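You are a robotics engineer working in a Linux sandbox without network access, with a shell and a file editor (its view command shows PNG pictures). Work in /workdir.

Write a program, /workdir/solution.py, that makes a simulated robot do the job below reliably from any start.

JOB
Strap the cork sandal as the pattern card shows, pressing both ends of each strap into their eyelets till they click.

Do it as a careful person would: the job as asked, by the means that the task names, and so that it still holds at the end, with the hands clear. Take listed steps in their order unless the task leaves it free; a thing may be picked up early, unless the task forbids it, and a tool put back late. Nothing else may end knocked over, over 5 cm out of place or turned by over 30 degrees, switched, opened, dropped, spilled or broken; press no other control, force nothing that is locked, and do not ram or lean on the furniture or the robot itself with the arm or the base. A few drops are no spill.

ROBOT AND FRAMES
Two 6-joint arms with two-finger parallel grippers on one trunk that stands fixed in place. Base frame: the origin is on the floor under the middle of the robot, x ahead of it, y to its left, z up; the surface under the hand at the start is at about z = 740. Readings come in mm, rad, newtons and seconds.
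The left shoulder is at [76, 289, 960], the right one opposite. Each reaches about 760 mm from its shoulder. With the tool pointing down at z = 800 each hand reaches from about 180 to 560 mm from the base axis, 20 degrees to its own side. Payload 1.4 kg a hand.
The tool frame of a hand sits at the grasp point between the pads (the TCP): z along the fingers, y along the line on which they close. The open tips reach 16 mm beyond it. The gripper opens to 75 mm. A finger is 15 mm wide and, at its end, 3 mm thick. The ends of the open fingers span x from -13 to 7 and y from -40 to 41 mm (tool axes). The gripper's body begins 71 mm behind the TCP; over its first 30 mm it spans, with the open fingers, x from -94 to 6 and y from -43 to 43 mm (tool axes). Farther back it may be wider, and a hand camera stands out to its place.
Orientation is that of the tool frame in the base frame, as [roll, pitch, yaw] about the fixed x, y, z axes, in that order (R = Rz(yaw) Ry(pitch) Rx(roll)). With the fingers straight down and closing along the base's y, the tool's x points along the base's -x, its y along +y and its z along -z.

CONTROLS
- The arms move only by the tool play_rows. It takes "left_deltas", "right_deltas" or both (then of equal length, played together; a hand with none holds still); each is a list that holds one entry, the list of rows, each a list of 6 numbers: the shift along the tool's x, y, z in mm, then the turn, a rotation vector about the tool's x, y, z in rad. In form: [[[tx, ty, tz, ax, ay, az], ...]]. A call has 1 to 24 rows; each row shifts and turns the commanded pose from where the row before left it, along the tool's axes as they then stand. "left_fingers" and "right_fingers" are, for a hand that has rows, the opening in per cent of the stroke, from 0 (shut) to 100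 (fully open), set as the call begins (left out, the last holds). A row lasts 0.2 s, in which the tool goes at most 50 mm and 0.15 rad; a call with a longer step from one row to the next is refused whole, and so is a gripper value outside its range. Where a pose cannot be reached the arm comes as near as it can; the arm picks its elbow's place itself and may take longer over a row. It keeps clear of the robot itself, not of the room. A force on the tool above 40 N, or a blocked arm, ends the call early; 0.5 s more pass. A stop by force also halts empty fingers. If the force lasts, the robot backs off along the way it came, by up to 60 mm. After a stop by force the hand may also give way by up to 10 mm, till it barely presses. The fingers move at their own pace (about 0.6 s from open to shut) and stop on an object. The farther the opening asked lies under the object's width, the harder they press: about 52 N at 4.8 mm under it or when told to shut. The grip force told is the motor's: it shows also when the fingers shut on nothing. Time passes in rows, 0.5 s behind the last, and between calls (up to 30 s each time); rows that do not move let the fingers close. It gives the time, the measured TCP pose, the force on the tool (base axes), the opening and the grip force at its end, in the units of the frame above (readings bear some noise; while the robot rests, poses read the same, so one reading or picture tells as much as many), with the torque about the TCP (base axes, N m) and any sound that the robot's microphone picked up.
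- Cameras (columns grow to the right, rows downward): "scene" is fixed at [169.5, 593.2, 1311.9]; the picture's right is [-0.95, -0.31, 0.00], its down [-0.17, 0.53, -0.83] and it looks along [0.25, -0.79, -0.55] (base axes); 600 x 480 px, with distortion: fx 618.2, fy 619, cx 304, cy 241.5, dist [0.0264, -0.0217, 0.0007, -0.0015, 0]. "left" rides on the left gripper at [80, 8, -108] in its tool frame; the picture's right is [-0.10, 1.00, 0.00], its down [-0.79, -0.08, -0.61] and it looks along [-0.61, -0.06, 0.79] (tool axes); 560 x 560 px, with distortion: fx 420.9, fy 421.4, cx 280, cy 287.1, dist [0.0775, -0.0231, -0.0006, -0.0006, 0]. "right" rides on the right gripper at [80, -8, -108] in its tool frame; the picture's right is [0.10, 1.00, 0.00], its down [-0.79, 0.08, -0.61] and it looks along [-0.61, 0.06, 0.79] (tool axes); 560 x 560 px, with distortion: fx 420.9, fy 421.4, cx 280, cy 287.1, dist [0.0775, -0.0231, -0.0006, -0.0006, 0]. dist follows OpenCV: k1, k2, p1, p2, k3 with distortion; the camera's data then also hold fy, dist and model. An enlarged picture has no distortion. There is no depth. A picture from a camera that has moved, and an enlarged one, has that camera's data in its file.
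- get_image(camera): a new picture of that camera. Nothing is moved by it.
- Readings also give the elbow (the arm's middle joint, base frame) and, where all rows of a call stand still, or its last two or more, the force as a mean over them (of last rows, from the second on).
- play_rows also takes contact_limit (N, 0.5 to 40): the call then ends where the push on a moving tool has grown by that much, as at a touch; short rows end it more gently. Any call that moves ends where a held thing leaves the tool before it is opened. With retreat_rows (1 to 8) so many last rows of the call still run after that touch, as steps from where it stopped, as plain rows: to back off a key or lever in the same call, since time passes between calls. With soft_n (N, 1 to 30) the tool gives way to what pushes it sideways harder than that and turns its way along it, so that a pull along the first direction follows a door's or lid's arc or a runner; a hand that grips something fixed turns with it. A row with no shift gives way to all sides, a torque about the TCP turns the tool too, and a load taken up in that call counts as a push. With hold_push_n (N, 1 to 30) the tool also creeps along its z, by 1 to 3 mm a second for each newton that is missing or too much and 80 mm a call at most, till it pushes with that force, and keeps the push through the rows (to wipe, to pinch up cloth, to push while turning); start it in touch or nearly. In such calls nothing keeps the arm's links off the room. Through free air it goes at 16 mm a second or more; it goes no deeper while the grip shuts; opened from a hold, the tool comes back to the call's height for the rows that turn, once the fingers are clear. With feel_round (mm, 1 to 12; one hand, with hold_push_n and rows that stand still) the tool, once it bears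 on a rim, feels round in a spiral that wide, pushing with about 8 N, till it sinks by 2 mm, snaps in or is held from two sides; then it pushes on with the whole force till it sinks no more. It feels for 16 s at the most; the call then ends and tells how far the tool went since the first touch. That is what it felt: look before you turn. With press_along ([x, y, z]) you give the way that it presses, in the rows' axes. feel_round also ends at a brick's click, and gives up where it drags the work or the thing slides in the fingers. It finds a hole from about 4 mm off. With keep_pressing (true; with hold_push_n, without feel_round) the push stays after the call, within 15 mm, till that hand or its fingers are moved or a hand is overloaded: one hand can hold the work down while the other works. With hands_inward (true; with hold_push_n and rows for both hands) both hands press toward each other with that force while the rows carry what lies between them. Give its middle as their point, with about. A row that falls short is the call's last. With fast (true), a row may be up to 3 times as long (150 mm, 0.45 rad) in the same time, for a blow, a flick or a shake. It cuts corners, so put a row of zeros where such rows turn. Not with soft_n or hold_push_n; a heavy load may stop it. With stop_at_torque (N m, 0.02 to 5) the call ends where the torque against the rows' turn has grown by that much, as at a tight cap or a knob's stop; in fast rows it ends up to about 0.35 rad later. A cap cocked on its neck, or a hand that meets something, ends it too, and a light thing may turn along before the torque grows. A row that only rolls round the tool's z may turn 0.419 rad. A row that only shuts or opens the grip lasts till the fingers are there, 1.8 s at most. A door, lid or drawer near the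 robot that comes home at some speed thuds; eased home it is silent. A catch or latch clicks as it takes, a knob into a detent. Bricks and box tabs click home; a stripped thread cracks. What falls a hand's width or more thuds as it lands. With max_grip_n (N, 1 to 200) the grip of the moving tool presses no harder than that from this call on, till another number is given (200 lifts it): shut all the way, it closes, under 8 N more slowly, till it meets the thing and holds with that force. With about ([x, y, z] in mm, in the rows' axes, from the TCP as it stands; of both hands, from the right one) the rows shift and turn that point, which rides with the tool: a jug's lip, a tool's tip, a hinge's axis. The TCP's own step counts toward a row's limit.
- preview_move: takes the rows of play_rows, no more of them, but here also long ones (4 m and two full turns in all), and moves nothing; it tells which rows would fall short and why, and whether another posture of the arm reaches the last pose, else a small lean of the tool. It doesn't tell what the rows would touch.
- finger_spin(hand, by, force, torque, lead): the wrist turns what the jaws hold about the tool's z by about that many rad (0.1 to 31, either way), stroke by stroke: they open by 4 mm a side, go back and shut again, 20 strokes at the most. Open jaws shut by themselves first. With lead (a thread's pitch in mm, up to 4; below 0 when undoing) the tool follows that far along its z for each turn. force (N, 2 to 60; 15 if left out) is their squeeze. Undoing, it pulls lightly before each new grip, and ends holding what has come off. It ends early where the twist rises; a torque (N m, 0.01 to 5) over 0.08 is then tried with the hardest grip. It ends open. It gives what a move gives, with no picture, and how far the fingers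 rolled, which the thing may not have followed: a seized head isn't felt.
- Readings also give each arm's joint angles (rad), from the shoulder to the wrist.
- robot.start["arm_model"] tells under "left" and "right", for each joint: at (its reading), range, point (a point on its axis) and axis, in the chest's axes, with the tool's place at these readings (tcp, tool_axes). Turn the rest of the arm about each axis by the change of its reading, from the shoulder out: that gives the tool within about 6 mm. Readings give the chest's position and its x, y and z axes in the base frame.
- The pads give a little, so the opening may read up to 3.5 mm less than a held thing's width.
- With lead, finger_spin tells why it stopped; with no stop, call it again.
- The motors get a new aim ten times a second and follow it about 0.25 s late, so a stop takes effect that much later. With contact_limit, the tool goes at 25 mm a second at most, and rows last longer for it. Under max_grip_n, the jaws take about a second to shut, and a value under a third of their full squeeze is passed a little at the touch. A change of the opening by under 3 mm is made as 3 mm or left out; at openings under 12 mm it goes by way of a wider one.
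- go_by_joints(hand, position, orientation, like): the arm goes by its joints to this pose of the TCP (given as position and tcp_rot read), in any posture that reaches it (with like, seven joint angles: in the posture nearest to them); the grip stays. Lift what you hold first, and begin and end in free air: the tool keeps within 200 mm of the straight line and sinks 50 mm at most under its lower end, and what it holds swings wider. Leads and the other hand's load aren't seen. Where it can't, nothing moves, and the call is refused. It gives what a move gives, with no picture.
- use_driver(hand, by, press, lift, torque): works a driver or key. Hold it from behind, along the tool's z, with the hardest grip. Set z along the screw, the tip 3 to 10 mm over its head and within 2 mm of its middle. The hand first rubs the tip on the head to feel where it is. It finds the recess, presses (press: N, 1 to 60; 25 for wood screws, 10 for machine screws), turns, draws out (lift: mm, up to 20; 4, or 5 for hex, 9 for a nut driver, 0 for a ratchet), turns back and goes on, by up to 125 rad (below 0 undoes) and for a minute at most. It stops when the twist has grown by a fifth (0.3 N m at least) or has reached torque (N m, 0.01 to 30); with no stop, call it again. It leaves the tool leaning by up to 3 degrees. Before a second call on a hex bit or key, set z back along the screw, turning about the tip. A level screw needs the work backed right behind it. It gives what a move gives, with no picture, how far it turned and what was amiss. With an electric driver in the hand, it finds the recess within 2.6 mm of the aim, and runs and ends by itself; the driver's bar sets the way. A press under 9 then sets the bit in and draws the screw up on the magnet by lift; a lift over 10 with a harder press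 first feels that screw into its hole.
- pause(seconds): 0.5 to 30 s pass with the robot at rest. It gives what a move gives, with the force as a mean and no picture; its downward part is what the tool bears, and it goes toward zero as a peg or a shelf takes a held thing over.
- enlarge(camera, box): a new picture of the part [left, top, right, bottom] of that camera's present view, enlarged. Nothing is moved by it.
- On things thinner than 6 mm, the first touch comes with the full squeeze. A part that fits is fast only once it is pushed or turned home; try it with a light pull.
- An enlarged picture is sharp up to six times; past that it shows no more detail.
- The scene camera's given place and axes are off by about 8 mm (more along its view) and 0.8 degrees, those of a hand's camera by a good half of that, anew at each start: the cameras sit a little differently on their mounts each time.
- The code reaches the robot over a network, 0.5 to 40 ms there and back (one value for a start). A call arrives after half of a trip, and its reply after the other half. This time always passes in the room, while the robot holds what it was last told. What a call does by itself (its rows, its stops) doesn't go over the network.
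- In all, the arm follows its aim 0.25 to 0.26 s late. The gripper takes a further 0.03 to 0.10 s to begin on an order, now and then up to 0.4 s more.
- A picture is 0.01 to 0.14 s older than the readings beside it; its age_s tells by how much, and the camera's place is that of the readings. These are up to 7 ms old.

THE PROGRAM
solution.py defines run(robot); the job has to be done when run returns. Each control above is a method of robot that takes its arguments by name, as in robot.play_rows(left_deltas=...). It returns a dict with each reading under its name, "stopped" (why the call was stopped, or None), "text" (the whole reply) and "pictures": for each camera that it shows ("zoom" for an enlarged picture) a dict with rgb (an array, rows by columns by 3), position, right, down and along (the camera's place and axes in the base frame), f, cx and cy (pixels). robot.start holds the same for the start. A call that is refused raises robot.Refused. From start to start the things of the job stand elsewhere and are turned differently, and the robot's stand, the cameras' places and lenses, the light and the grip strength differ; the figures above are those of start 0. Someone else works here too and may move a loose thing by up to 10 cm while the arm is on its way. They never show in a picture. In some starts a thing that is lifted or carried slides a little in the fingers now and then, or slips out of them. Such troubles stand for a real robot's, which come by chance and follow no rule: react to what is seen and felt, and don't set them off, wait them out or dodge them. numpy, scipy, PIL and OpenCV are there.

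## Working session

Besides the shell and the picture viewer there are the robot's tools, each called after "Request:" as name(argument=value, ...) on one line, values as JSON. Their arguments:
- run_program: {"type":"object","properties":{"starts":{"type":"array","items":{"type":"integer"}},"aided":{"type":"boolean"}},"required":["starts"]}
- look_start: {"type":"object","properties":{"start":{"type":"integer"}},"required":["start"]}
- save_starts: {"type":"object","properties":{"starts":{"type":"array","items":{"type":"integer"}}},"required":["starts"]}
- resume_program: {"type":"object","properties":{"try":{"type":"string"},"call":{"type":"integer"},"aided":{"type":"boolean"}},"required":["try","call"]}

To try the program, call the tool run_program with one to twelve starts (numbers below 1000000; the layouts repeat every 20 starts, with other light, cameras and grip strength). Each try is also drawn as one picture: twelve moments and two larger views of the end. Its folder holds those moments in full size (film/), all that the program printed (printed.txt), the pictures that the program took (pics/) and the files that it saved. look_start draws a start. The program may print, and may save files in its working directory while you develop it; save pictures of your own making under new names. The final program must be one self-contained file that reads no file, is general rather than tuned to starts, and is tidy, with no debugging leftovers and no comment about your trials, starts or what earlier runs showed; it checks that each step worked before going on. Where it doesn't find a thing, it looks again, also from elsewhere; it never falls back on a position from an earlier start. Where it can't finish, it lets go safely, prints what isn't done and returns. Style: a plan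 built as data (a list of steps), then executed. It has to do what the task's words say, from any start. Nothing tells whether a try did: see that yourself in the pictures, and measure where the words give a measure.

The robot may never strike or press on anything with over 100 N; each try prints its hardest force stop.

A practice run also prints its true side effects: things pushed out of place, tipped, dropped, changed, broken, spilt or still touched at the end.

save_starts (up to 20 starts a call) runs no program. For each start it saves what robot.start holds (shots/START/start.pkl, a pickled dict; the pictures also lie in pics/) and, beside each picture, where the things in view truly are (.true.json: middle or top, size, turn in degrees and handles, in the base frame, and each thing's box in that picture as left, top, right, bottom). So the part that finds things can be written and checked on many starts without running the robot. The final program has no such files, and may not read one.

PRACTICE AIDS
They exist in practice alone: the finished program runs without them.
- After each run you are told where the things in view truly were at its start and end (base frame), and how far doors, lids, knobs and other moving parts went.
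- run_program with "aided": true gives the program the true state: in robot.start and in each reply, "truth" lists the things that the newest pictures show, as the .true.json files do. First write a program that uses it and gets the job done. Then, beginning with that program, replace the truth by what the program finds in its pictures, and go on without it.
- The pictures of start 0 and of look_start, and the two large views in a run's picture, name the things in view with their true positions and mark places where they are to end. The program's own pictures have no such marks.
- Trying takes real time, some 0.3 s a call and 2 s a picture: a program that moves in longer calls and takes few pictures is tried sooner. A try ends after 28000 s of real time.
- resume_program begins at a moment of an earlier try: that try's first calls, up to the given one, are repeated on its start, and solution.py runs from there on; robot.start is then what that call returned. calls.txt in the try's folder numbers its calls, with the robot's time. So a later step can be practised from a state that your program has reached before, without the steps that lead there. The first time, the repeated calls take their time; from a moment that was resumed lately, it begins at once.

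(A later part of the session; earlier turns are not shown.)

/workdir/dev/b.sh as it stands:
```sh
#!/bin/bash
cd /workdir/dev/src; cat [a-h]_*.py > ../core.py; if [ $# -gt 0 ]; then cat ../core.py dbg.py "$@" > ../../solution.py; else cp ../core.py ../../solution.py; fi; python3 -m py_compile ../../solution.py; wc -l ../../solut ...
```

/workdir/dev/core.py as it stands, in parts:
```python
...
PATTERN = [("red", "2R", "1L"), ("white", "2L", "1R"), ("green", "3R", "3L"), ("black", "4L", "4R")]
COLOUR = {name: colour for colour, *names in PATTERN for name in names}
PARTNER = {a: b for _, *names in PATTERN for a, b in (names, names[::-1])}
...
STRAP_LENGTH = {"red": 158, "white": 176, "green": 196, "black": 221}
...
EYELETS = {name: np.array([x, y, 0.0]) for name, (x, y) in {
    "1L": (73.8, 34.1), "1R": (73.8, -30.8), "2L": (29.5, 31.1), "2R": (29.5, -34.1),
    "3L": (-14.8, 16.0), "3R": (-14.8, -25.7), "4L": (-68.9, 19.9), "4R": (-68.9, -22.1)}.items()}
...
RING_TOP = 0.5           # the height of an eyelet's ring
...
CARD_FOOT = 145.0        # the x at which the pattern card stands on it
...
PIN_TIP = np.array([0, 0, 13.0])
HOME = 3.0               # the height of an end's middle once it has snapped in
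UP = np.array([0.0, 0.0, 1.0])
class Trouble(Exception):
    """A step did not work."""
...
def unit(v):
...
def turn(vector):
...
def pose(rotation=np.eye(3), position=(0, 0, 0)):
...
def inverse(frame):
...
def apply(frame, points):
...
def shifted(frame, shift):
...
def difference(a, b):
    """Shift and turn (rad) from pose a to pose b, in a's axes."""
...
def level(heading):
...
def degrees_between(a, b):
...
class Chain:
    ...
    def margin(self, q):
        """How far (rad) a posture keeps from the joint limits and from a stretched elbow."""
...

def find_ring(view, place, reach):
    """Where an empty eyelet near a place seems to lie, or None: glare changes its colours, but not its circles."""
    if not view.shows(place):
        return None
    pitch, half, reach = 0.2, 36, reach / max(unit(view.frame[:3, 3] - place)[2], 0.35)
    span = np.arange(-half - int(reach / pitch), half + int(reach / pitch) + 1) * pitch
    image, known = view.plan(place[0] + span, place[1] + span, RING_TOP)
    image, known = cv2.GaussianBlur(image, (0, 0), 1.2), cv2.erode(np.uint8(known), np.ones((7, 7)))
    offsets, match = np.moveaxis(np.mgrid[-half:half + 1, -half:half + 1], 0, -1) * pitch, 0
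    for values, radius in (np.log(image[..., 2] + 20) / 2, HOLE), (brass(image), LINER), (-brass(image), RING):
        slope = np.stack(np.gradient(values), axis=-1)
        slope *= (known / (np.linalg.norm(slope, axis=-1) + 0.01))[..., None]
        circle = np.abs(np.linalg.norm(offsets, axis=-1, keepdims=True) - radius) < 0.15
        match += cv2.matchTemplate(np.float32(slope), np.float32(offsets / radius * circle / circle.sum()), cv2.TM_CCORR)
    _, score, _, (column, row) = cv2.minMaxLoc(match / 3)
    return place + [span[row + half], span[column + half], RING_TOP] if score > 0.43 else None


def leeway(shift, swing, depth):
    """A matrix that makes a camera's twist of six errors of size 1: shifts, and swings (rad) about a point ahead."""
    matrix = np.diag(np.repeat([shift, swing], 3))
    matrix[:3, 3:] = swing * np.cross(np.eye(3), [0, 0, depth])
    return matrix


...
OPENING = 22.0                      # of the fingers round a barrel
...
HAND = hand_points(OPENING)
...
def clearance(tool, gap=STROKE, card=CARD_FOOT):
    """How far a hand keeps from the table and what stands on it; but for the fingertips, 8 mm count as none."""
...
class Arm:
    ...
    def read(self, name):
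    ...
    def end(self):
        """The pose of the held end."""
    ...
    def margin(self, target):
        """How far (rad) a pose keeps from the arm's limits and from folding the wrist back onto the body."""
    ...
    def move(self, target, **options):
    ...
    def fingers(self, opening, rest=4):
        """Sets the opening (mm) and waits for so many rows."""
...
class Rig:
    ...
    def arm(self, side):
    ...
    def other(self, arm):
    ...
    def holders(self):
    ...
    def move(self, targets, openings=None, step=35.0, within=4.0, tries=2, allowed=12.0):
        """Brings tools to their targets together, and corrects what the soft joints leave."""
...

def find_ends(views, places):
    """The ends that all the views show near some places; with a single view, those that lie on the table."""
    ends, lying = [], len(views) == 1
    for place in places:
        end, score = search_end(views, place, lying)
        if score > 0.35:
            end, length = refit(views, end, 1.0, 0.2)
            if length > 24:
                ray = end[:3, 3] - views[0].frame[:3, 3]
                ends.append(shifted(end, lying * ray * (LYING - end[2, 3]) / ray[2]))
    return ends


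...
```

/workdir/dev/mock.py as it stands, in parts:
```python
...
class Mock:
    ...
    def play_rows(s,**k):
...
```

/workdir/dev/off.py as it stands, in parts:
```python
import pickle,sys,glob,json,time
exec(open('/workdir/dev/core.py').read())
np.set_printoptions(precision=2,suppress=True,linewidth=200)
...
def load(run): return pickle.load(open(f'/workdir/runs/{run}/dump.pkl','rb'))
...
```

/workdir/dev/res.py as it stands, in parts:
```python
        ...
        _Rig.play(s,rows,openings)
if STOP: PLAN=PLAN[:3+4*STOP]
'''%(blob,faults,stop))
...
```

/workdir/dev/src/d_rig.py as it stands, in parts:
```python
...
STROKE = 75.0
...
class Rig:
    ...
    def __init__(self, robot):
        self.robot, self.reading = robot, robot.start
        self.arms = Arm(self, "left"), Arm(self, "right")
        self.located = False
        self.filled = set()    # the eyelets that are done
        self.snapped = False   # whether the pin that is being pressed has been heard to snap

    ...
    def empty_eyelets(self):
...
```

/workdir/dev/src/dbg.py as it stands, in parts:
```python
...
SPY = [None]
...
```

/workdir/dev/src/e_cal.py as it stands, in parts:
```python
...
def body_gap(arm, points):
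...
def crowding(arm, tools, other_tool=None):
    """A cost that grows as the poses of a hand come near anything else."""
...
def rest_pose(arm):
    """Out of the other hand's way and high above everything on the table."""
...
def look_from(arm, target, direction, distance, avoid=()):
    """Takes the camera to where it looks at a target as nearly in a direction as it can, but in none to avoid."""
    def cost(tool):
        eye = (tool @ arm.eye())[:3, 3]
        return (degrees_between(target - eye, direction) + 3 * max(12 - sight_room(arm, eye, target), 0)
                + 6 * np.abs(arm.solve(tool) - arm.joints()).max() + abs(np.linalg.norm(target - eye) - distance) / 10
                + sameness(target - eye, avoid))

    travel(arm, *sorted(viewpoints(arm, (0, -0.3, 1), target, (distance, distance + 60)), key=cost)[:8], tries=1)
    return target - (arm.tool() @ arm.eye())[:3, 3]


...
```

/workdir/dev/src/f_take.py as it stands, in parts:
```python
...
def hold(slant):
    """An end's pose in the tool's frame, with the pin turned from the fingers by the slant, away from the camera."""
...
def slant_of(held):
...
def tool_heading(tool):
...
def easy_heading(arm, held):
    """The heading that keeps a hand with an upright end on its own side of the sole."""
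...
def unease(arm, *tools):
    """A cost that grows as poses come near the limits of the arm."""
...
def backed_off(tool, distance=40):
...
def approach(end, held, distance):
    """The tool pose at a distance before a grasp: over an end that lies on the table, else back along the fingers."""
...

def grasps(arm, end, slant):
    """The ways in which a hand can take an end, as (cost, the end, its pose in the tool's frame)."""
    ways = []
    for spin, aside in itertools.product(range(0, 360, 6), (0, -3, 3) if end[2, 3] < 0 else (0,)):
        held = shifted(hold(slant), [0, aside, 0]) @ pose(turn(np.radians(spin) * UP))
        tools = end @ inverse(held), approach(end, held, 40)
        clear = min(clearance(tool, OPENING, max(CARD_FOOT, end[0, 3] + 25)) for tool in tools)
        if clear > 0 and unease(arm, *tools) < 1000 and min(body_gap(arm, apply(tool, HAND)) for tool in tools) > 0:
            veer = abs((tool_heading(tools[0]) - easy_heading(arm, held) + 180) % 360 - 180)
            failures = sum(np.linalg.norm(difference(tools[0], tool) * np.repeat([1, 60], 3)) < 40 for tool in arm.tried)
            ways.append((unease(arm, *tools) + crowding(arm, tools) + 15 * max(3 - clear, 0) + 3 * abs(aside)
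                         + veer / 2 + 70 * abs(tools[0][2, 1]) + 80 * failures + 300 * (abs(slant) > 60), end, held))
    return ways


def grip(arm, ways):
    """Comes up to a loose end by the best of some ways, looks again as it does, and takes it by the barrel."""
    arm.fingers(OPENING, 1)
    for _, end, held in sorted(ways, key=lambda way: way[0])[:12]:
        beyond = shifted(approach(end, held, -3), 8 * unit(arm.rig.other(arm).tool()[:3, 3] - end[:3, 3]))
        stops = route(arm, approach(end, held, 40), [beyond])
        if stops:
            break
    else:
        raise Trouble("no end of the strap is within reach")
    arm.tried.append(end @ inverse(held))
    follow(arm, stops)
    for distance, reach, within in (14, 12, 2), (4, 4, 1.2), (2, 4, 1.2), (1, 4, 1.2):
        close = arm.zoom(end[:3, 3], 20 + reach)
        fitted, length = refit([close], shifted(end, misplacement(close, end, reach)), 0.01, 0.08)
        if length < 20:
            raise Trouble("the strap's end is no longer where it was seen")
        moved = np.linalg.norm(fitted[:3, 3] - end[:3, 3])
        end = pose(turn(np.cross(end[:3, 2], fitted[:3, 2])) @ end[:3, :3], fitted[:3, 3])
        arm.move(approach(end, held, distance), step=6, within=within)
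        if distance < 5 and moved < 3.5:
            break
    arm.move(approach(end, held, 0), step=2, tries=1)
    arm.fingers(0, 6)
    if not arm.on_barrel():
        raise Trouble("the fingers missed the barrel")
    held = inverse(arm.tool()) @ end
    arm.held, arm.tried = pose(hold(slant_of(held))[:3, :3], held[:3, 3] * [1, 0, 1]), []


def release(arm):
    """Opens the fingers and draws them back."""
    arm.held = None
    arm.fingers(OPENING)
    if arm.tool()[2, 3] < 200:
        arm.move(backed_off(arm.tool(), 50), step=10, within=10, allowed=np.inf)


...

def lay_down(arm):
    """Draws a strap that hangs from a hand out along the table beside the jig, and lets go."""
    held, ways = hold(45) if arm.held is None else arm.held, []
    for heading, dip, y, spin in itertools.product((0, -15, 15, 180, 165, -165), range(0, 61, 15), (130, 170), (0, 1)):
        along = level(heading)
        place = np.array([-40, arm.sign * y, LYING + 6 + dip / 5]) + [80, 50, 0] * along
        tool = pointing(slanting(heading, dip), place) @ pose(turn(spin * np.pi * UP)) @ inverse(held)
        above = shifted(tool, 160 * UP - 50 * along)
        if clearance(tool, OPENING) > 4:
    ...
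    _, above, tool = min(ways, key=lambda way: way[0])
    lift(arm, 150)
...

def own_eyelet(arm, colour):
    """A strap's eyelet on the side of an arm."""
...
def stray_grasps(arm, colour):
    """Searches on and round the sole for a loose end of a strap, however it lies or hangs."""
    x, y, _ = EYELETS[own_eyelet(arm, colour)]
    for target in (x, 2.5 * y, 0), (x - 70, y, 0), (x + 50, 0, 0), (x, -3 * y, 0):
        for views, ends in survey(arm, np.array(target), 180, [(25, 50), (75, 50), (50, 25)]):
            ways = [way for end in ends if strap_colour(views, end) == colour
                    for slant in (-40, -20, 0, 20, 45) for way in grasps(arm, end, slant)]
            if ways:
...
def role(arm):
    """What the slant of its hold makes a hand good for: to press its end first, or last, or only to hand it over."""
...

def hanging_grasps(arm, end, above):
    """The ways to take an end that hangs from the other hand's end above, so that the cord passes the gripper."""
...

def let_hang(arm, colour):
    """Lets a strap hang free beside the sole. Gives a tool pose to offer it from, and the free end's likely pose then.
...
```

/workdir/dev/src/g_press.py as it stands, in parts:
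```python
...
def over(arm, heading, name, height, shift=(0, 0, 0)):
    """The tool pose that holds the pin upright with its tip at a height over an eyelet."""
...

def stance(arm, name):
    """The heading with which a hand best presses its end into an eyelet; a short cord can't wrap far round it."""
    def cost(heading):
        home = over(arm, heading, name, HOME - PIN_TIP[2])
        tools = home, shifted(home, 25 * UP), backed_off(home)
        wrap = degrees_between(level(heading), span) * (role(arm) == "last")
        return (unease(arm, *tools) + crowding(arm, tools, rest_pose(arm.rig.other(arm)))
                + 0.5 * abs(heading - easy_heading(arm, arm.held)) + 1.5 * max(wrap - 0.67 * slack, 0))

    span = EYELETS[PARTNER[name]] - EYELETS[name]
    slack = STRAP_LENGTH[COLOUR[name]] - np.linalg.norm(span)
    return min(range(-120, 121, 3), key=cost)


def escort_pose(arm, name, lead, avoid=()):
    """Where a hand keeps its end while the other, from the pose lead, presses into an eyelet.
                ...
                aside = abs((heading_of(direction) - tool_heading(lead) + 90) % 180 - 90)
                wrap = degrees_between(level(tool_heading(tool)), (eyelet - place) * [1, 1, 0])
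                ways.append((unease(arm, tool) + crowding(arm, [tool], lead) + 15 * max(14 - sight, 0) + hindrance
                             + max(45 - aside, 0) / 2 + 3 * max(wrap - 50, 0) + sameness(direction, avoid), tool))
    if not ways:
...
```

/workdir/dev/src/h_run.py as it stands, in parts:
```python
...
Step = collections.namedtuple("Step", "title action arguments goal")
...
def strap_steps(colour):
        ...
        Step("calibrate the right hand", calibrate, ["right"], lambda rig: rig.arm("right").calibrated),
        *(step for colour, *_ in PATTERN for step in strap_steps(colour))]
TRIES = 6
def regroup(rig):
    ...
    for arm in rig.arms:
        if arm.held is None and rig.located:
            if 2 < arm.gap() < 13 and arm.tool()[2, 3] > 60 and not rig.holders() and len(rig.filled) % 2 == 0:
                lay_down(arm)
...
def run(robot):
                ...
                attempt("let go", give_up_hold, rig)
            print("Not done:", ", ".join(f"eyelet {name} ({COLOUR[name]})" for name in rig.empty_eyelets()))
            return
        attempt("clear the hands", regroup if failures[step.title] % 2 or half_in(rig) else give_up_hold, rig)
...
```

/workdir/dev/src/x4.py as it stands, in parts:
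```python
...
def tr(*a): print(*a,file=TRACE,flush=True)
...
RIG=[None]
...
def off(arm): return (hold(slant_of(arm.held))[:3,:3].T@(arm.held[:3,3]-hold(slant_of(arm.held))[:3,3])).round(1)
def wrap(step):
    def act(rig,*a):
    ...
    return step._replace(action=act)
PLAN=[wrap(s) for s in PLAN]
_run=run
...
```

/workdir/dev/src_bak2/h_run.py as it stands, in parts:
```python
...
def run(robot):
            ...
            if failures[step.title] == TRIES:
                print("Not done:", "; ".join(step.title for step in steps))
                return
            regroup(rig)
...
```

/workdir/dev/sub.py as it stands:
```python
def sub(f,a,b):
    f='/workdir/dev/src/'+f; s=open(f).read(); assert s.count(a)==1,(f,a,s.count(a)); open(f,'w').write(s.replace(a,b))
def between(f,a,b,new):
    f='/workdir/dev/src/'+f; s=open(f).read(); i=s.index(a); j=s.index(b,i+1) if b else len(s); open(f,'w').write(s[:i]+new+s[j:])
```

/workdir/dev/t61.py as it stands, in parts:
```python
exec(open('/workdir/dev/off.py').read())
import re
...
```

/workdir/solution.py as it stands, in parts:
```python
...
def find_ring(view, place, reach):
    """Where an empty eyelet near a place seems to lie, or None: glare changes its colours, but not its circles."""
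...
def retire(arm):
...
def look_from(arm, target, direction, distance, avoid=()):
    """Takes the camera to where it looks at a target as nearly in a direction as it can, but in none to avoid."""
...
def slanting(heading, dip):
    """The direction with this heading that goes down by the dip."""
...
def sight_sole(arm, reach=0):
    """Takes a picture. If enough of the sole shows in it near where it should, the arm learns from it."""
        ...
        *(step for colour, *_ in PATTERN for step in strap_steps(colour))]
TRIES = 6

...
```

```bash
cd /workdir; python3 - <<'E'
exec(open('/workdir/dev/sub.py').read())
between('f_take.py','def grasps(arm, end, slant):','def grip(arm, ways):','''def grasp_gap(arm, end, held):
    """How far a hand keeps from the table, the card and the body as it comes up to an end and takes it."""
    tools = end @ inverse(held), approach(end, held, 40)
    gap = min(clearance(tool, OPENING, max(CARD_FOOT, end[0, 3] + 25)) for tool in tools)
    return gap if gap < 0 else min(gap, *(body_gap(arm, apply(tool, HAND)) for tool in tools))


def wrap(tool, held, anchor):
    """By what angle the cord of a held end has to bend round the fingers to get to an anchor."""
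    free_side = -np.sign(slant_of(held)) * level(tool_heading(tool))
    return degrees_between(free_side, (anchor - (tool @ held)[:3, 3]) * [1, 1, 0])


def grasps(arm, end, slant, anchor=None):
    """The ways in which a hand can take an end, as (cost, the end, its pose in the tool's frame).

    The anchor is the place of the strap's other end, if that is held.
    """
    ways = []
    for spin, aside in itertools.product(range(0, 360, 6), (0, -3, 3) if end[2, 3] < 0 else (0,)):
        held = shifted(hold(slant), [0, aside, 0]) @ pose(turn(np.radians(spin) * UP))
        tool, above = end @ inverse(held), approach(end, held, 40)
        if (gap := grasp_gap(arm, end, held)) > 0 and (strain := unease(arm, tool, above)) < 1000:
            veer = abs((tool_heading(tool) - easy_heading(arm, held) + 180) % 360 - 180)
            bend = 0 if anchor is None else max(wrap(tool, held, anchor) - 25, 0)
            failures = sum(np.linalg.norm(difference(tool, other) * np.repeat([1, 60], 3)) < 40 for other in arm.tried)
            ways.append((strain + crowding(arm, [tool, above]) + 15 * max(3 - gap, 0) + 3 * abs(aside) + veer / 2
                         + 70 * abs(tool[2, 1]) + 2 * bend + 80 * failures + 300 * (abs(slant) > 60), end, held))
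    return ways


''')
sub('f_take.py','''        arm.move(approach(end, held, distance), step=6, within=within)
''','''        if grasp_gap(arm, end, held) < -4:
            raise Trouble("the strap's end has turned to where it can't be taken")
        arm.move(approach(end, held, distance), step=6, within=within)
''')
between('f_take.py','def release(arm):','def lay_down(arm):','''def draw(arm, shift, step):
    """Shifts a hand along a straight line, as far as the arm reaches."""
    for share in np.linspace(1, 0.1, 10):
        if arm.margin(tool := shifted(arm.tool(), share * shift)) > 0.02:
            return arm.move(tool, step=step, tries=1, allowed=np.inf)


def lift(arm, height):
    draw(arm, max(height - arm.tool()[2, 3], 0) * UP, 18)


def release(arm):
    """Opens the fingers and draws them back."""
    arm.held = None
    arm.fingers(OPENING)
    draw(arm, -50 * arm.tool()[:3, 2], 10)


''')
sub('f_take.py','''    x, y, _ = EYELETS[own_eyelet(arm, colour)]
''','''    x, y, _ = EYELETS[own_eyelet(arm, colour)]
    anchor = next((EYELETS[name] for name in arm.rig.filled if COLOUR[name] == colour), None)
''')
sub('f_take.py','for slant in (-40, -20, 0, 20, 45) for way in grasps(arm, end, slant)]','for slant in (-48, -40, -20, 20, 45) for way in grasps(arm, end, slant, anchor)]')
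between('f_take.py','def hanging_grasps(','def let_hang(','''def hanging_grasps(arm, end, anchor):
    """The ways to take an end that hangs from the other hand, so that the cord passes the gripper."""
    slant = -40 - 0.75 * np.clip(18 - degrees_between(end[:3, 2], -UP), 0, 12)
    options = [(45, 0)] if role(arm.rig.other(arm)) == "last" else [(slant, 0), (max(slant - 6, -51), 30)]
    return [(cost + extra, end, held) for option, extra in options
            for cost, _, held in grasps(arm, end, option, anchor)]


''')
between('g_press.py','def stance(arm, name):','def escort_pose(','''def stance(arm, name):
    """The heading with which a hand best presses its end into an eyelet; a short cord can't wrap far round it."""
    def cost(heading):
        home = over(arm, heading, name, HOME - PIN_TIP[2])
        tools = home, shifted(home, 25 * UP), backed_off(home)
        return (unease(arm, *tools) + crowding(arm, tools, rest_pose(arm.rig.other(arm)))
                + 0.5 * abs(heading - easy_heading(arm, arm.held))
                + 1.5 * max(wrap(home, arm.held, partner) - 0.67 * slack, 0))

    partner = EYELETS[PARTNER[name]]
    slack = STRAP_LENGTH[COLOUR[name]] - np.linalg.norm(partner - EYELETS[name])
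    return min(range(-120, 121, 3), key=cost)


''')
sub('g_press.py','''                wrap = degrees_between(level(tool_heading(tool)), (eyelet - place) * [1, 1, 0])
''','''                bend = max(wrap(tool, arm.held, eyelet) - 50, 0)
''')
sub('g_press.py','3 * max(wrap - 50, 0)','3 * bend')
sub('e_cal.py','key=cost)[:8], tries=1)','key=cost)[:8],\n           tries=1, allowed=np.inf)')
sub('h_run.py','''        if arm.held is None and rig.located:
''','''        if arm.held is None and rig.located and np.linalg.norm(difference(arm.tool(), rest_pose(arm))) > 30:
''')
E
sed -i 's/def wrap(step):/def traced(step):/; s/PLAN=\[wrap(s)/PLAN=[traced(s)/' dev/src/x4.py; grep -n "wrap" dev/src/*.py | cut -c1-150; dev/b.sh; grep -n "press red\|red strap\|white strap\|green strap" runs/040_start59/trace.txt | cut -c1-100
```

```text
dev/src/dbg.py:3:# ---- development wrapper
dev/src/f_take.py:112:def wrap(tool, held, anchor):
dev/src/f_take.py:129:            bend = 0 if anchor is None else max(wrap(tool, held, anchor) - 25, 0)
dev/src/g_press.py:27:    """The heading with which a hand best presses its end into an eyelet; a short cord can't wrap far round it."""
dev/src/g_press.py:33:                + 1.5 * max(wrap(home, arm.held, partner) - 0.67 * slack, 0))
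dev/src/g_press.py:60:                bend = max(wrap(tool, arm.held, eyelet) - 50, 0)
1723 ../../solution.py
4:82 pick up the red strap [('right', 10.6, 45, [0.4, 0.0, 0.1])] t 96.4 18
5:106 take the red strap's other end [('left', 10.6, -46, [-1.3, 0.0, -1.0]), ('right', 10.6, 45, [0
15:167 press the red strap's first end in [('left', 10.6, -46, [-1.3, 0.0, -1.0])] t 187.0 29
19:203 press the red strap's other end in [] t 228.3 30
20:218 pick up the white strap [('left', 10.6, 45, [0.7, 0.0, -0.8])] t 248.1 32
21:240 take the white strap's other end [('left', 10.6, 45, [0.7, 0.0, -0.8]), ('right', 10.3, -40, 
27:297 press the white strap's first end in [('right', 10.3, -40, [1.5, 0.0, -0.6])] t 346.3 47
31:332 press the white strap's other end in [] t 390.2 48
32:349 pick up the green strap [('right', 10.6, 45, [0.9, 0.0, -0.4])] t 412.8 51
33:373 take the green strap's other end [('left', 10.3, -43, [-1.1, 0.0, -0.6]), ('right', 10.6, 45,
39:429 press the green strap's first end in [('left', 10.3, -43, [-1.1, 0.0, -0.6])] t 515.3 66
43:467 press the green strap's other end in [] t 559.7 69
```

```bash
cd /workdir; python3 dev/res.py 040_start59 167 "[(lambda r,n: True,'left')]" 1; sed -i 's/^TRIES = 6/TRIES = 4/' solution.py
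```

```text
1811 ../../solution.py
```

Request:
resume_program(try="runs/040_start59", call=167, aided=true)

```text
start 59: the program ran to its end; ended at 268 s after 59 calls; force stops 0; side effects: none; picture: runs/042_start59/film.png
truly, at the start (base frame, mm): red strap middle [428.0, -234.0, 744.0]; red strap end middle [350.0, -247.0, 746.0], turned -80.0 degrees; red strap end middle [505.0, -220.0, 746.0], turned -80.0 degrees; white strap middle [446.0, 51.0, 744.0]; white strap end middle [359.0, 40.0, 746.0], turned -83.0 degrees; white strap end middle [533.0, 63.0, 746.0], turned -83.0 degrees; green strap middle [452.0, -315.0, 744.0]; green strap end middle [360.0, -349.0, 746.0], turned -70.0 degrees; green strap end middle [544.0, -281.0, 746.0], turned -70.0 degrees; black strap middle [413.0, -15.0, 743.0]; black strap end middle [306.0, -44.0, 746.0], turned -75.0 degrees; black strap end middle [520.0, 14.0, 746.0], turned -75.0 degrees; heel tip middle [346.0, 164.0, 762.0], turned 180.0 degrees; cork sandal sole middle [435.0, -119.0, 760.0], turned 0.0 degrees; heel plate middle [424.0, 164.0, 759.0], turned 180.0 degrees; cork filler middle [357.0, 252.0, 759.0], turned -180.0 degrees
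truly, at the end (base frame, mm): red strap middle [486.0, -118.0, 813.0]; red strap end middle [508.0, -84.0, 775.0], turned 168.0 degrees; red strap end middle [464.0, -153.0, 775.0], turned -156.0 degrees; white strap middle [446.0, 51.0, 744.0]; white strap end middle [359.0, 40.0, 746.0], turned -83.0 degrees; white strap end middle [533.0, 63.0, 746.0], turned -83.0 degrees; green strap middle [452.0, -315.0, 744.0]; green strap end middle [360.0, -349.0, 746.0], turned -70.0 degrees; green strap end middle [544.0, -281.0, 746.0], turned -70.0 degrees; black strap middle [413.0, -15.0, 743.0]; black strap end middle [306.0, -44.0, 746.0], turned -75.0 degrees; black strap end middle [520.0, 14.0, 746.0], turned -75.0 degrees; unsoled court shoe middle [425.0, 371.0, 830.0], turned -180.0 degrees; cork filler middle [357.0, 252.0, 759.0], turned -180.0 degrees; heel tip middle [346.0, 164.0, 762.0], turned 180.0 degrees; leather sole middle [425.0, 495.0, 782.0], turned -180.0 degrees
Could not press the red strap's other end in: the end slipped from the left hand
All straps are in.
59 calls
```

```bash
cd /workdir; cat runs/042_start59/trace.txt | cut -c1-160; grep "black strap" runs/040_start59/trace.txt | cut -c1-60; python3 dev/res.py 040_start59 297 "[(lambda r,n: True,'right')]" 2; sed -i 's/^TRIES = 6/TRIES = 4/' solution.py
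```

```text
FAULT left 0
FAILED the end slipped from the left hand
3 press the red strap's other end in [] t 191.8 1
26 take the red strap's other end [('left', 10.4, 45, [0.8, 0.0, 0.3])] t 224.9 5
  33 1L pred [ 0.2 -0.2 10.2] tip [-1.1 -0.4 11.3] [0. 0.] [ 0. 31.] [3 1] ([-1.8, -1.1, 10.0], 2)
  39 1L pred [-0.1  0.9  2.9] tip [-0.2  1.1  2.6] [-1. -0.] [ 0. 22.] [2 1] ([-0.8, -0.1, 2.0], 2)
  53 press 1L 15 True 13 [-0.9 -1.1 -1.4] [ -1.3  -0.9 -10.4]
59 press the red strap's other end in [] t 268.2 8
482 pick up the black strap [('left', 10.6, 45, [2.0, 0.0, -
507 take the black strap's other end [('left', 10.6, 45, [2.
545 press the black strap's first end in [('right', 10.3, -4
581 press the black strap's other end in [] t 703.1 90
1811 ../../solution.py
```

Request:
resume_program(try="runs/040_start59", call=297, aided=true)

```text
start 59: the program ran to its end; ended at 433 s after 72 calls; force stops 0; side effects: none; picture: runs/043_start59/film.png
truly, at the start (base frame, mm): red strap middle [428.0, -234.0, 744.0]; red strap end middle [350.0, -247.0, 746.0], turned -80.0 degrees; red strap end middle [505.0, -220.0, 746.0], turned -80.0 degrees; white strap middle [446.0, 51.0, 744.0]; white strap end middle [359.0, 40.0, 746.0], turned -83.0 degrees; white strap end middle [533.0, 63.0, 746.0], turned -83.0 degrees; green strap middle [452.0, -315.0, 744.0]; green strap end middle [360.0, -349.0, 746.0], turned -70.0 degrees; green strap end middle [544.0, -281.0, 746.0], turned -70.0 degrees; black strap middle [413.0, -15.0, 743.0]; black strap end middle [306.0, -44.0, 746.0], turned -75.0 degrees; black strap end middle [520.0, 14.0, 746.0], turned -75.0 degrees; heel tip middle [346.0, 164.0, 762.0], turned 180.0 degrees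; cork sandal sole middle [435.0, -119.0, 760.0], turned 0.0 degrees; heel plate middle [424.0, 164.0, 759.0], turned 180.0 degrees; cork filler middle [357.0, 252.0, 759.0], turned -180.0 degrees
truly, at the end (base frame, mm): red strap middle [492.0, -117.0, 811.0]; red strap end middle [509.0, -84.0, 775.0], turned -152.0 degrees; red strap end middle [466.0, -152.0, 775.0], turned -157.0 degrees; white strap middle [489.0, -119.0, 818.0]; white strap end middle [510.0, -149.0, 775.0], turned -47.0 degrees; white strap end middle [465.0, -87.0, 775.0], turned 0.0 degrees; green strap middle [452.0, -315.0, 744.0]; green strap end middle [360.0, -349.0, 746.0], turned -70.0 degrees; green strap end middle [544.0, -281.0, 746.0], turned -70.0 degrees; black strap middle [413.0, -15.0, 743.0]; black strap end middle [306.0, -44.0, 746.0], turned -75.0 degrees; black strap end middle [520.0, 14.0, 746.0], turned -75.0 degrees; unsoled court shoe middle [425.0, 371.0, 830.0], turned -180.0 degrees; cork filler middle [357.0, 252.0, 759.0], turned -180.0 degrees; heel tip middle [346.0, 164.0, 762.0], turned 180.0 degrees; leather sole middle [425.0, 495.0, 782.0], turned -180.0 degrees
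Could not press the white strap's other end in: the end slipped from the right hand
All straps are in.
72 calls
```

```bash
cd /workdir; cat runs/043_start59/trace.txt | cut -c1-160; python3 dev/res.py 040_start59 429 "[(lambda r,n: True,'left')]" 3; sed -i 's/^TRIES = 6/TRIES = 4/' solution.py
```

```text
FAULT right 0
FAILED the end slipped from the right hand
3 press the white strap's other end in [] t 351.4 1
26 take the white strap's other end [('right', 10.6, 20, [-0.2, 0.0, -1.4])] t 382.8 6
  34 1R pred [-0.6  0.4 11.1] tip [-0.7 -2.2 12.5] [-0.  1.] [ 0. 38.] [0 1] ([-0.8, -0.2, 13.0], 3)
  38 1R pred [-0.  -0.5  3.1] tip [ 0.4 -1.6  3.1] [-1.  1.] [ 0. 35.] [0 1] ([0.2, 0.8, 4.0], 2)
  45 1R pred [ 2.6 -0.1  5.8] tip [2.4 0.5 5.8] [0. 1.] [ 0. 36.] [0 1] ([2.2, 2.8, 6.0], 1)
  52 1R pred [ 0.4 -1.1  3.6] tip [ 0.6 -1.4  3.7] [-0.  0.] [ 0. 35.] [0 1] ([0.2, 1.8, 4.0], 0)
  66 press 1R 15 True 13 [ 0.3 -1.2 -3. ] [  1.6  -1.2 -10.9]
72 press the white strap's other end in [] t 432.5 9
1811 ../../solution.py
```

Request:
resume_program(try="runs/040_start59", call=429, aided=true)

```text
start 59: the program ran to its end; ended at 626 s after 85 calls; force stops 0; side effects: none; picture: runs/044_start59/film.png
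truly, at the start (base frame, mm): red strap middle [428.0, -234.0, 744.0]; red strap end middle [350.0, -247.0, 746.0], turned -80.0 degrees; red strap end middle [505.0, -220.0, 746.0], turned -80.0 degrees; white strap middle [446.0, 51.0, 744.0]; white strap end middle [359.0, 40.0, 746.0], turned -83.0 degrees; white strap end middle [533.0, 63.0, 746.0], turned -83.0 degrees; green strap middle [452.0, -315.0, 744.0]; green strap end middle [360.0, -349.0, 746.0], turned -70.0 degrees; green strap end middle [544.0, -281.0, 746.0], turned -70.0 degrees; black strap middle [413.0, -15.0, 743.0]; black strap end middle [306.0, -44.0, 746.0], turned -75.0 degrees; black strap end middle [520.0, 14.0, 746.0], turned -75.0 degrees; heel tip middle [346.0, 164.0, 762.0], turned 180.0 degrees; cork sandal sole middle [435.0, -119.0, 760.0], turned 0.0 degrees; heel plate middle [424.0, 164.0, 759.0], turned 180.0 degrees; cork filler middle [357.0, 252.0, 759.0], turned -180.0 degrees
truly, at the end (base frame, mm): red strap middle [491.0, -118.0, 811.0]; red strap end middle [509.0, -84.0, 775.0], turned -156.0 degrees; red strap end middle [465.0, -152.0, 775.0], turned -160.0 degrees; white strap middle [465.0, -137.0, 809.0]; white strap end middle [462.0, -179.0, 763.0], turned -47.0 degrees; white strap end middle [464.0, -87.0, 775.0], turned 0.0 degrees; green strap middle [419.0, -117.0, 826.0]; green strap end middle [420.0, -102.0, 775.0], turned 165.0 degrees; green strap end middle [420.0, -144.0, 775.0], turned -156.0 degrees; black strap middle [415.0, -22.0, 743.0]; black strap end middle [307.0, -44.0, 746.0], turned -83.0 degrees; black strap end middle [520.0, 14.0, 746.0], turned -68.0 degrees; unsoled court shoe middle [425.0, 371.0, 830.0], turned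 -180.0 degrees; cork filler middle [357.0, 252.0, 759.0], turned -180.0 degrees; heel tip middle [346.0, 164.0, 762.0], turned 180.0 degrees; leather sole middle [425.0, 495.0, 782.0], turned -180.0 degrees
Could not press the green strap's other end in: the end slipped from the left hand
All straps are in.
85 calls
```

```bash
cd /workdir; cat runs/044_start59/trace.txt | cut -c1-160; python3 - <<'E'
import pickle,numpy as np
L=pickle.load(open('/workdir/runs/044_start59/log.pkl','rb'))
last=None
for i,(n,k,o) in enumerate(L):
    if n=='preview_move' or i==0: continue
    T=[(t['centre'],t.get('tilt')) for t in o.get('truth') or [] if t['name']=='white strap end']
    if T!=last: print(i,n[:5],o.get('left_position'),o.get('right_position'),T,[l for l in o['text'].split('\n') if l.startswith('heard')])
    last=T
E
sed -n 295,335p runs/044_start59/calls.txt | tr '\n' ';'; echo; sed -n 295,335p runs/040_start59/calls.txt | tr '\n' ';'
```

```text
FAULT left 0
FAILED the end slipped from the left hand
3 press the green strap's other end in [] t 520.1 1
27 take the green strap's other end [('left', 10.6, 45, [-0.5, 0.0, 0.0])] t 552.4 7
  35 3L pred [-0.2  0.  10.3] tip [ 2.  -0.  12.7] [2. 2.] [ 0. 42.] [2 1] ([0.8, 0.0, 12.0], 5)
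  41 3L pred [0.5 0.8 3.6] tip [-1.3 -0.4  2.7] [0. 1.] [ 0. 38.] [2 1] ([-2.2, 0.0, 2.0], 2)
  44 3L pred [-0.2  0.3  3.1] tip [-0.4  0.7  3.5] [-0.  1.] [ 0. 44.] [2 1] ([-1.2, 1.0, 3.0], 2)
  58 press 3L 15 True 13 [-0.5 -0.9 -1.6] [-1.7 -1.4 -9.4]
  79 press 3L 20 True 14 [ 0.  -0.1 -9.4] [  0.2  -0.1 -10.5]
85 press the green strap's other end in [] t 626.1 11
1 play_ [404.9, -49.4, 845.6] [298.2, -344.6, 969.0] [([462.0, -179.0, 763.0], 3), ([464.0, -87.0, 775.0], 1)] []
295 342.7 s play_rows;296 342.8 s preview_move;297 346.2 s play_rows;298 347.7 s play_rows;299 348.7 s play_rows;300 349.8 s play_rows;301 350.0 s preview_move;302 354.2 s play_rows;303 354.2 s enlarge;304 354.2 s enlarge;305 355.4 s play_rows;306 356.1 s play_rows;307 356.9 s play_rows;308 357.6 s play_rows;309 358.3 s play_rows;310 358.4 s enlarge;311 358.4 s enlarge;312 361.1 s play_rows;313 362.5 s play_rows;314 363.8 s play_rows;315 365.1 s play_rows;316 366.5 s play_rows;317 367.8 s play_rows;318 369.1 s play_rows;319 370.5 s play_rows;320 371.8 s play_rows;321 373.1 s play_rows;322 374.4 s play_rows;323 375.8 s play_rows;324 377.1 s play_rows;325 378.2 s play_rows;326 379.4 s play_rows;327 381.8 s play_rows;328 383.5 s play_rows;329 383.5 s preview_move;330 387.7 s play_rows;331 387.7 s preview_move;332 390.4 s play_rows;333 391.9 s play_rows;334 392.9 s preview_move;335 396.3 s play_rows;
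295 342.7 s play_rows;296 342.8 s preview_move;297 346.3 s play_rows;298 347.8 s play_rows;299 348.8 s play_rows;300 349.7 s play_rows;301 349.9 s preview_move;302 354.1 s play_rows;303 354.1 s enlarge;304 354.1 s enlarge;305 355.3 s play_rows;306 356.0 s play_rows;307 356.8 s play_rows;308 357.5 s play_rows;309 358.2 s play_rows;310 358.2 s enlarge;311 358.3 s enlarge;312 361.1 s play_rows;313 362.4 s play_rows;314 363.7 s play_rows;315 365.0 s play_rows;316 366.4 s play_rows;317 367.7 s play_rows;318 369.0 s play_rows;319 370.4 s play_rows;320 371.7 s play_rows;321 373.0 s play_rows;322 374.4 s play_rows;323 375.7 s play_rows;324 377.0 s play_rows;325 378.1 s play_rows;326 379.3 s play_rows;327 381.6 s play_rows;328 383.4 s play_rows;329 383.4 s preview_move;330 387.6 s play_rows;331 387.6 s preview_move;332 390.2 s play_rows;333 391.8 s play_rows;334 392.8 s preview_move;335 396.1 s play_rows;
```

View /workdir/runs/044_start59/film.png

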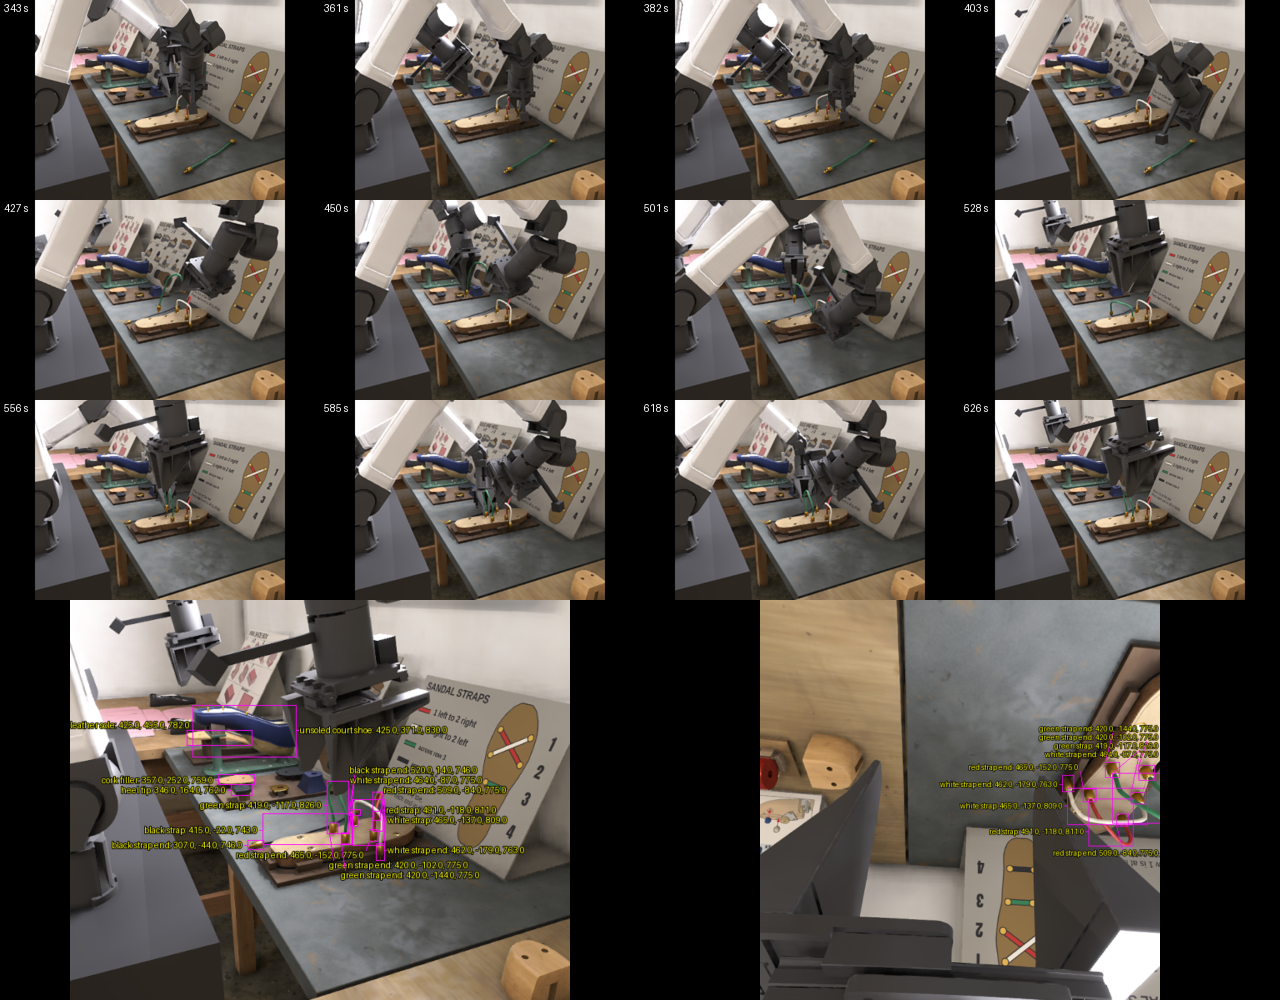

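```bash
cd /workdir; cat > dev/t63.py <<'E'
exec(open('/workdir/dev/off.py').read())
import re
src=open('/workdir/dev/core.py').read()
i=src.index('def find_ring'); j=src.index('def leeway')
exec(src[i:j].replace('def find_ring','def ring_score').replace("return place + [span[row + half], span[column + half], RING_TOP] if score > 0.43 else None","return score"))
F=[];E=[];B=[];BE=[]
for r in sorted(glob.glob('runs/040*')):
    filled=set(); seen=set()
    for d in load(r[5:]):
        if d['name']=='state': filled=d['filled']
        if d['name']=='find_ends' and filled and d['n'] not in seen:
            seen.add(d['n'])
            for v in map(V,d['args'][0]):
                dip=np.degrees(np.arcsin(unit(v.frame[:3,3])[2]))
                if dip<25: continue
                for n in EYELETS:
                    s=ring_score(v,EYELETS[n],3)
                    if s is not None: (F if n in filled else E).append((s,dip))
F=np.array(F);E=np.array(E)
print(len(F),np.percentile(F[:,0],[50,90,99,100]),np.sort(F[:,0])[-8:]); print(len(E),np.percentile(E[:,0],[1,10,25,50]))
for lo,hi in (25,40),(40,55),(55,70),(70,90):
    f=F[(F[:,1]>lo)&(F[:,1]<hi),0]; e=E[(E[:,1]>lo)&(E[:,1]<hi),0]
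    if len(f): print(lo,len(f),f.max().round(2),len(e),np.mean(e>0.43).round(2),np.mean(e>0.5).round(2))
E
python3 dev/t63.py
```

```text
340 [0.19 0.25 0.32 0.34] [0.3  0.31 0.31 0.32 0.32 0.33 0.33 0.34]
334 [0.02 0.11 0.45 0.56]
25 177 0.34 210 0.83 0.62
40 113 0.29 78 0.68 0.67
55 50 0.28 46 0.7 0.65
```

```bash
cd /workdir; python3 - <<'E'
exec(open('/workdir/dev/sub.py').read())
s=open('/workdir/dev/src/g_press.py').read()
open('/workdir/dev/src/g_press.py','w').write(s+'''

def inspect(rig):
    """Looks at the sole from both sides. An eyelet that shows its hole has lost its end again."""
    for arm in rig.arms:
        arm.fingers(STROKE, 1)
        look_from(arm, np.zeros(3), slanting(-arm.sign * 60, 50), 260)
        view = sight_sole(arm)
        retire(arm)
        lost = {name for name in rig.filled if find_ring(view, EYELETS[name], 3) is not None}
        if lost:
            rig.filled -= lost
            raise Trouble(f"no end stands in {' and '.join(sorted(lost))}")
    rig.inspected = True
''')
sub('d_rig.py','''        self.located = False
''','''        self.located = self.inspected = False
''')
sub('h_run.py','''for step in strap_steps(colour))]''','''for step in strap_steps(colour)),
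        Step("confirm that all ends are in", inspect, [], lambda rig: rig.inspected)]''')
sub('h_run.py','''            print("Not done:", ", ".join(f"eyelet {name} ({COLOUR[name]})" for name in rig.empty_eyelets()))
''','''            print("Not done:", "; ".join(step.title for step in steps))
''')
E
sed -i 's/PLAN=PLAN\[:3+4\*STOP\]/PLAN=PLAN[:3+4*STOP]+PLAN[-1:]/' dev/res.py; dev/b.sh; python3 dev/res.py 040_start59 429 "[]" 3; sed -i 's/^TRIES = 6/TRIES = 4/' solution.py
```

```text
1738 ../../solution.py
1826 ../../solution.py
```

Request:
resume_program(try="runs/040_start59", call=429, aided=true)

```text
start 59: the program ran to its end; ended at 658 s after 108 calls; force stops 0; side effects: none; picture: runs/045_start59/film.png
truly, at the start (base frame, mm): red strap middle [428.0, -234.0, 744.0]; red strap end middle [350.0, -247.0, 746.0], turned -80.0 degrees; red strap end middle [505.0, -220.0, 746.0], turned -80.0 degrees; white strap middle [446.0, 51.0, 744.0]; white strap end middle [359.0, 40.0, 746.0], turned -83.0 degrees; white strap end middle [533.0, 63.0, 746.0], turned -83.0 degrees; green strap middle [452.0, -315.0, 744.0]; green strap end middle [360.0, -349.0, 746.0], turned -70.0 degrees; green strap end middle [544.0, -281.0, 746.0], turned -70.0 degrees; black strap middle [413.0, -15.0, 743.0]; black strap end middle [306.0, -44.0, 746.0], turned -75.0 degrees; black strap end middle [520.0, 14.0, 746.0], turned -75.0 degrees; heel tip middle [346.0, 164.0, 762.0], turned 180.0 degrees; cork sandal sole middle [435.0, -119.0, 760.0], turned 0.0 degrees; heel plate middle [424.0, 164.0, 759.0], turned 180.0 degrees; cork filler middle [357.0, 252.0, 759.0], turned -180.0 degrees
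truly, at the end (base frame, mm): red strap middle [490.0, -117.0, 811.0]; red strap end middle [508.0, -84.0, 775.0], turned -157.0 degrees; red strap end middle [465.0, -152.0, 775.0], turned -160.0 degrees; white strap middle [489.0, -119.0, 818.0]; white strap end middle [509.0, -149.0, 775.0], turned -44.0 degrees; white strap end middle [464.0, -87.0, 775.0], turned 3.0 degrees; green strap middle [426.0, -120.0, 826.0]; green strap end middle [420.0, -103.0, 775.0], turned -151.0 degrees; green strap end middle [420.0, -145.0, 775.0], turned -156.0 degrees; black strap middle [413.0, -15.0, 743.0]; black strap end middle [306.0, -44.0, 746.0], turned -75.0 degrees; black strap end middle [520.0, 14.0, 746.0], turned -75.0 degrees; unsoled court shoe middle [425.0, 371.0, 830.0], turned -180.0 degrees; cork filler middle [357.0, 252.0, 759.0], turned -180.0 degrees; heel tip middle [346.0, 164.0, 762.0], turned 180.0 degrees; leather sole middle [425.0, 495.0, 782.0], turned -180.0 degrees
Could not confirm that all ends are in: no end stands in 1R
All straps are in.
108 calls
```

```bash
cd /workdir; cat > dev/src/x6.py <<'E'

KINDS=['lead alone','lead both','escort both','tethered']
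_Rig=Rig
class Rig(_Rig):
    def __init__(s,robot):
        _Rig.__init__(s,robot); RIG[0]=s
        s.off=int(abs(robot.start['left_position'][0]*10+robot.start['right_position'][1]*10))%4 if OFF is None else OFF
        s.done=set(); s.count=collections.Counter()
    def play(s,rows,openings=None):
        k=len(s.filled)//2
        if k<4 and k not in s.done and s.holders():
            kind=KINDS[(k+s.off)%4]; H=sorted(s.holders(),key=lambda a:-slant_of(a.held)); odd=len(s.filled)%2
            hit={'lead alone':len(H)==1 and not odd,'lead both':len(H)==2,'escort both':len(H)==2,'tethered':len(H)==1 and odd and rest(s)}[kind]
            s.count[k]+=bool(hit)
            if s.count[k]>{'lead alone':DELAY,'lead both':2,'escort both':2,'tethered':1}[kind]:
                s.done.add(k); side=H[-1 if kind=='escort both' else 0].side; tr('FAULT',kind,side,SPY[0].n); print('FAULT',PATTERN[k][0],kind)
                for f in (40,0): s.robot.play_rows(**{side+'_deltas':[[[0]*6]*5],side+'_fingers':f})
        _Rig.play(s,rows,openings)
def rest(s): return s.other(s.holders()[0]).tool()[2,3]>150
OFF=None; DELAY=2
TRIES=5
E
dev/b.sh x4.py x6.py; python3 - <<'E'
import pickle
for s in range(20):
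    st=pickle.load(open(f'/workdir/shots/{s}/start.pkl','rb')); print(s,int(abs(st['left_position'][0]*10+st['right_position'][1]*10))%4,end='; ')
E
```

```text
1827 ../../solution.py
0 1; 1 3; 2 2; 3 2; 4 1; 5 1; 6 3; 7 0; 8 0; 9 2; 10 0; 11 1; 12 1; 13 0; 14 3; 15 2; 16 3; 17 1; 18 3; 19 1; 
```

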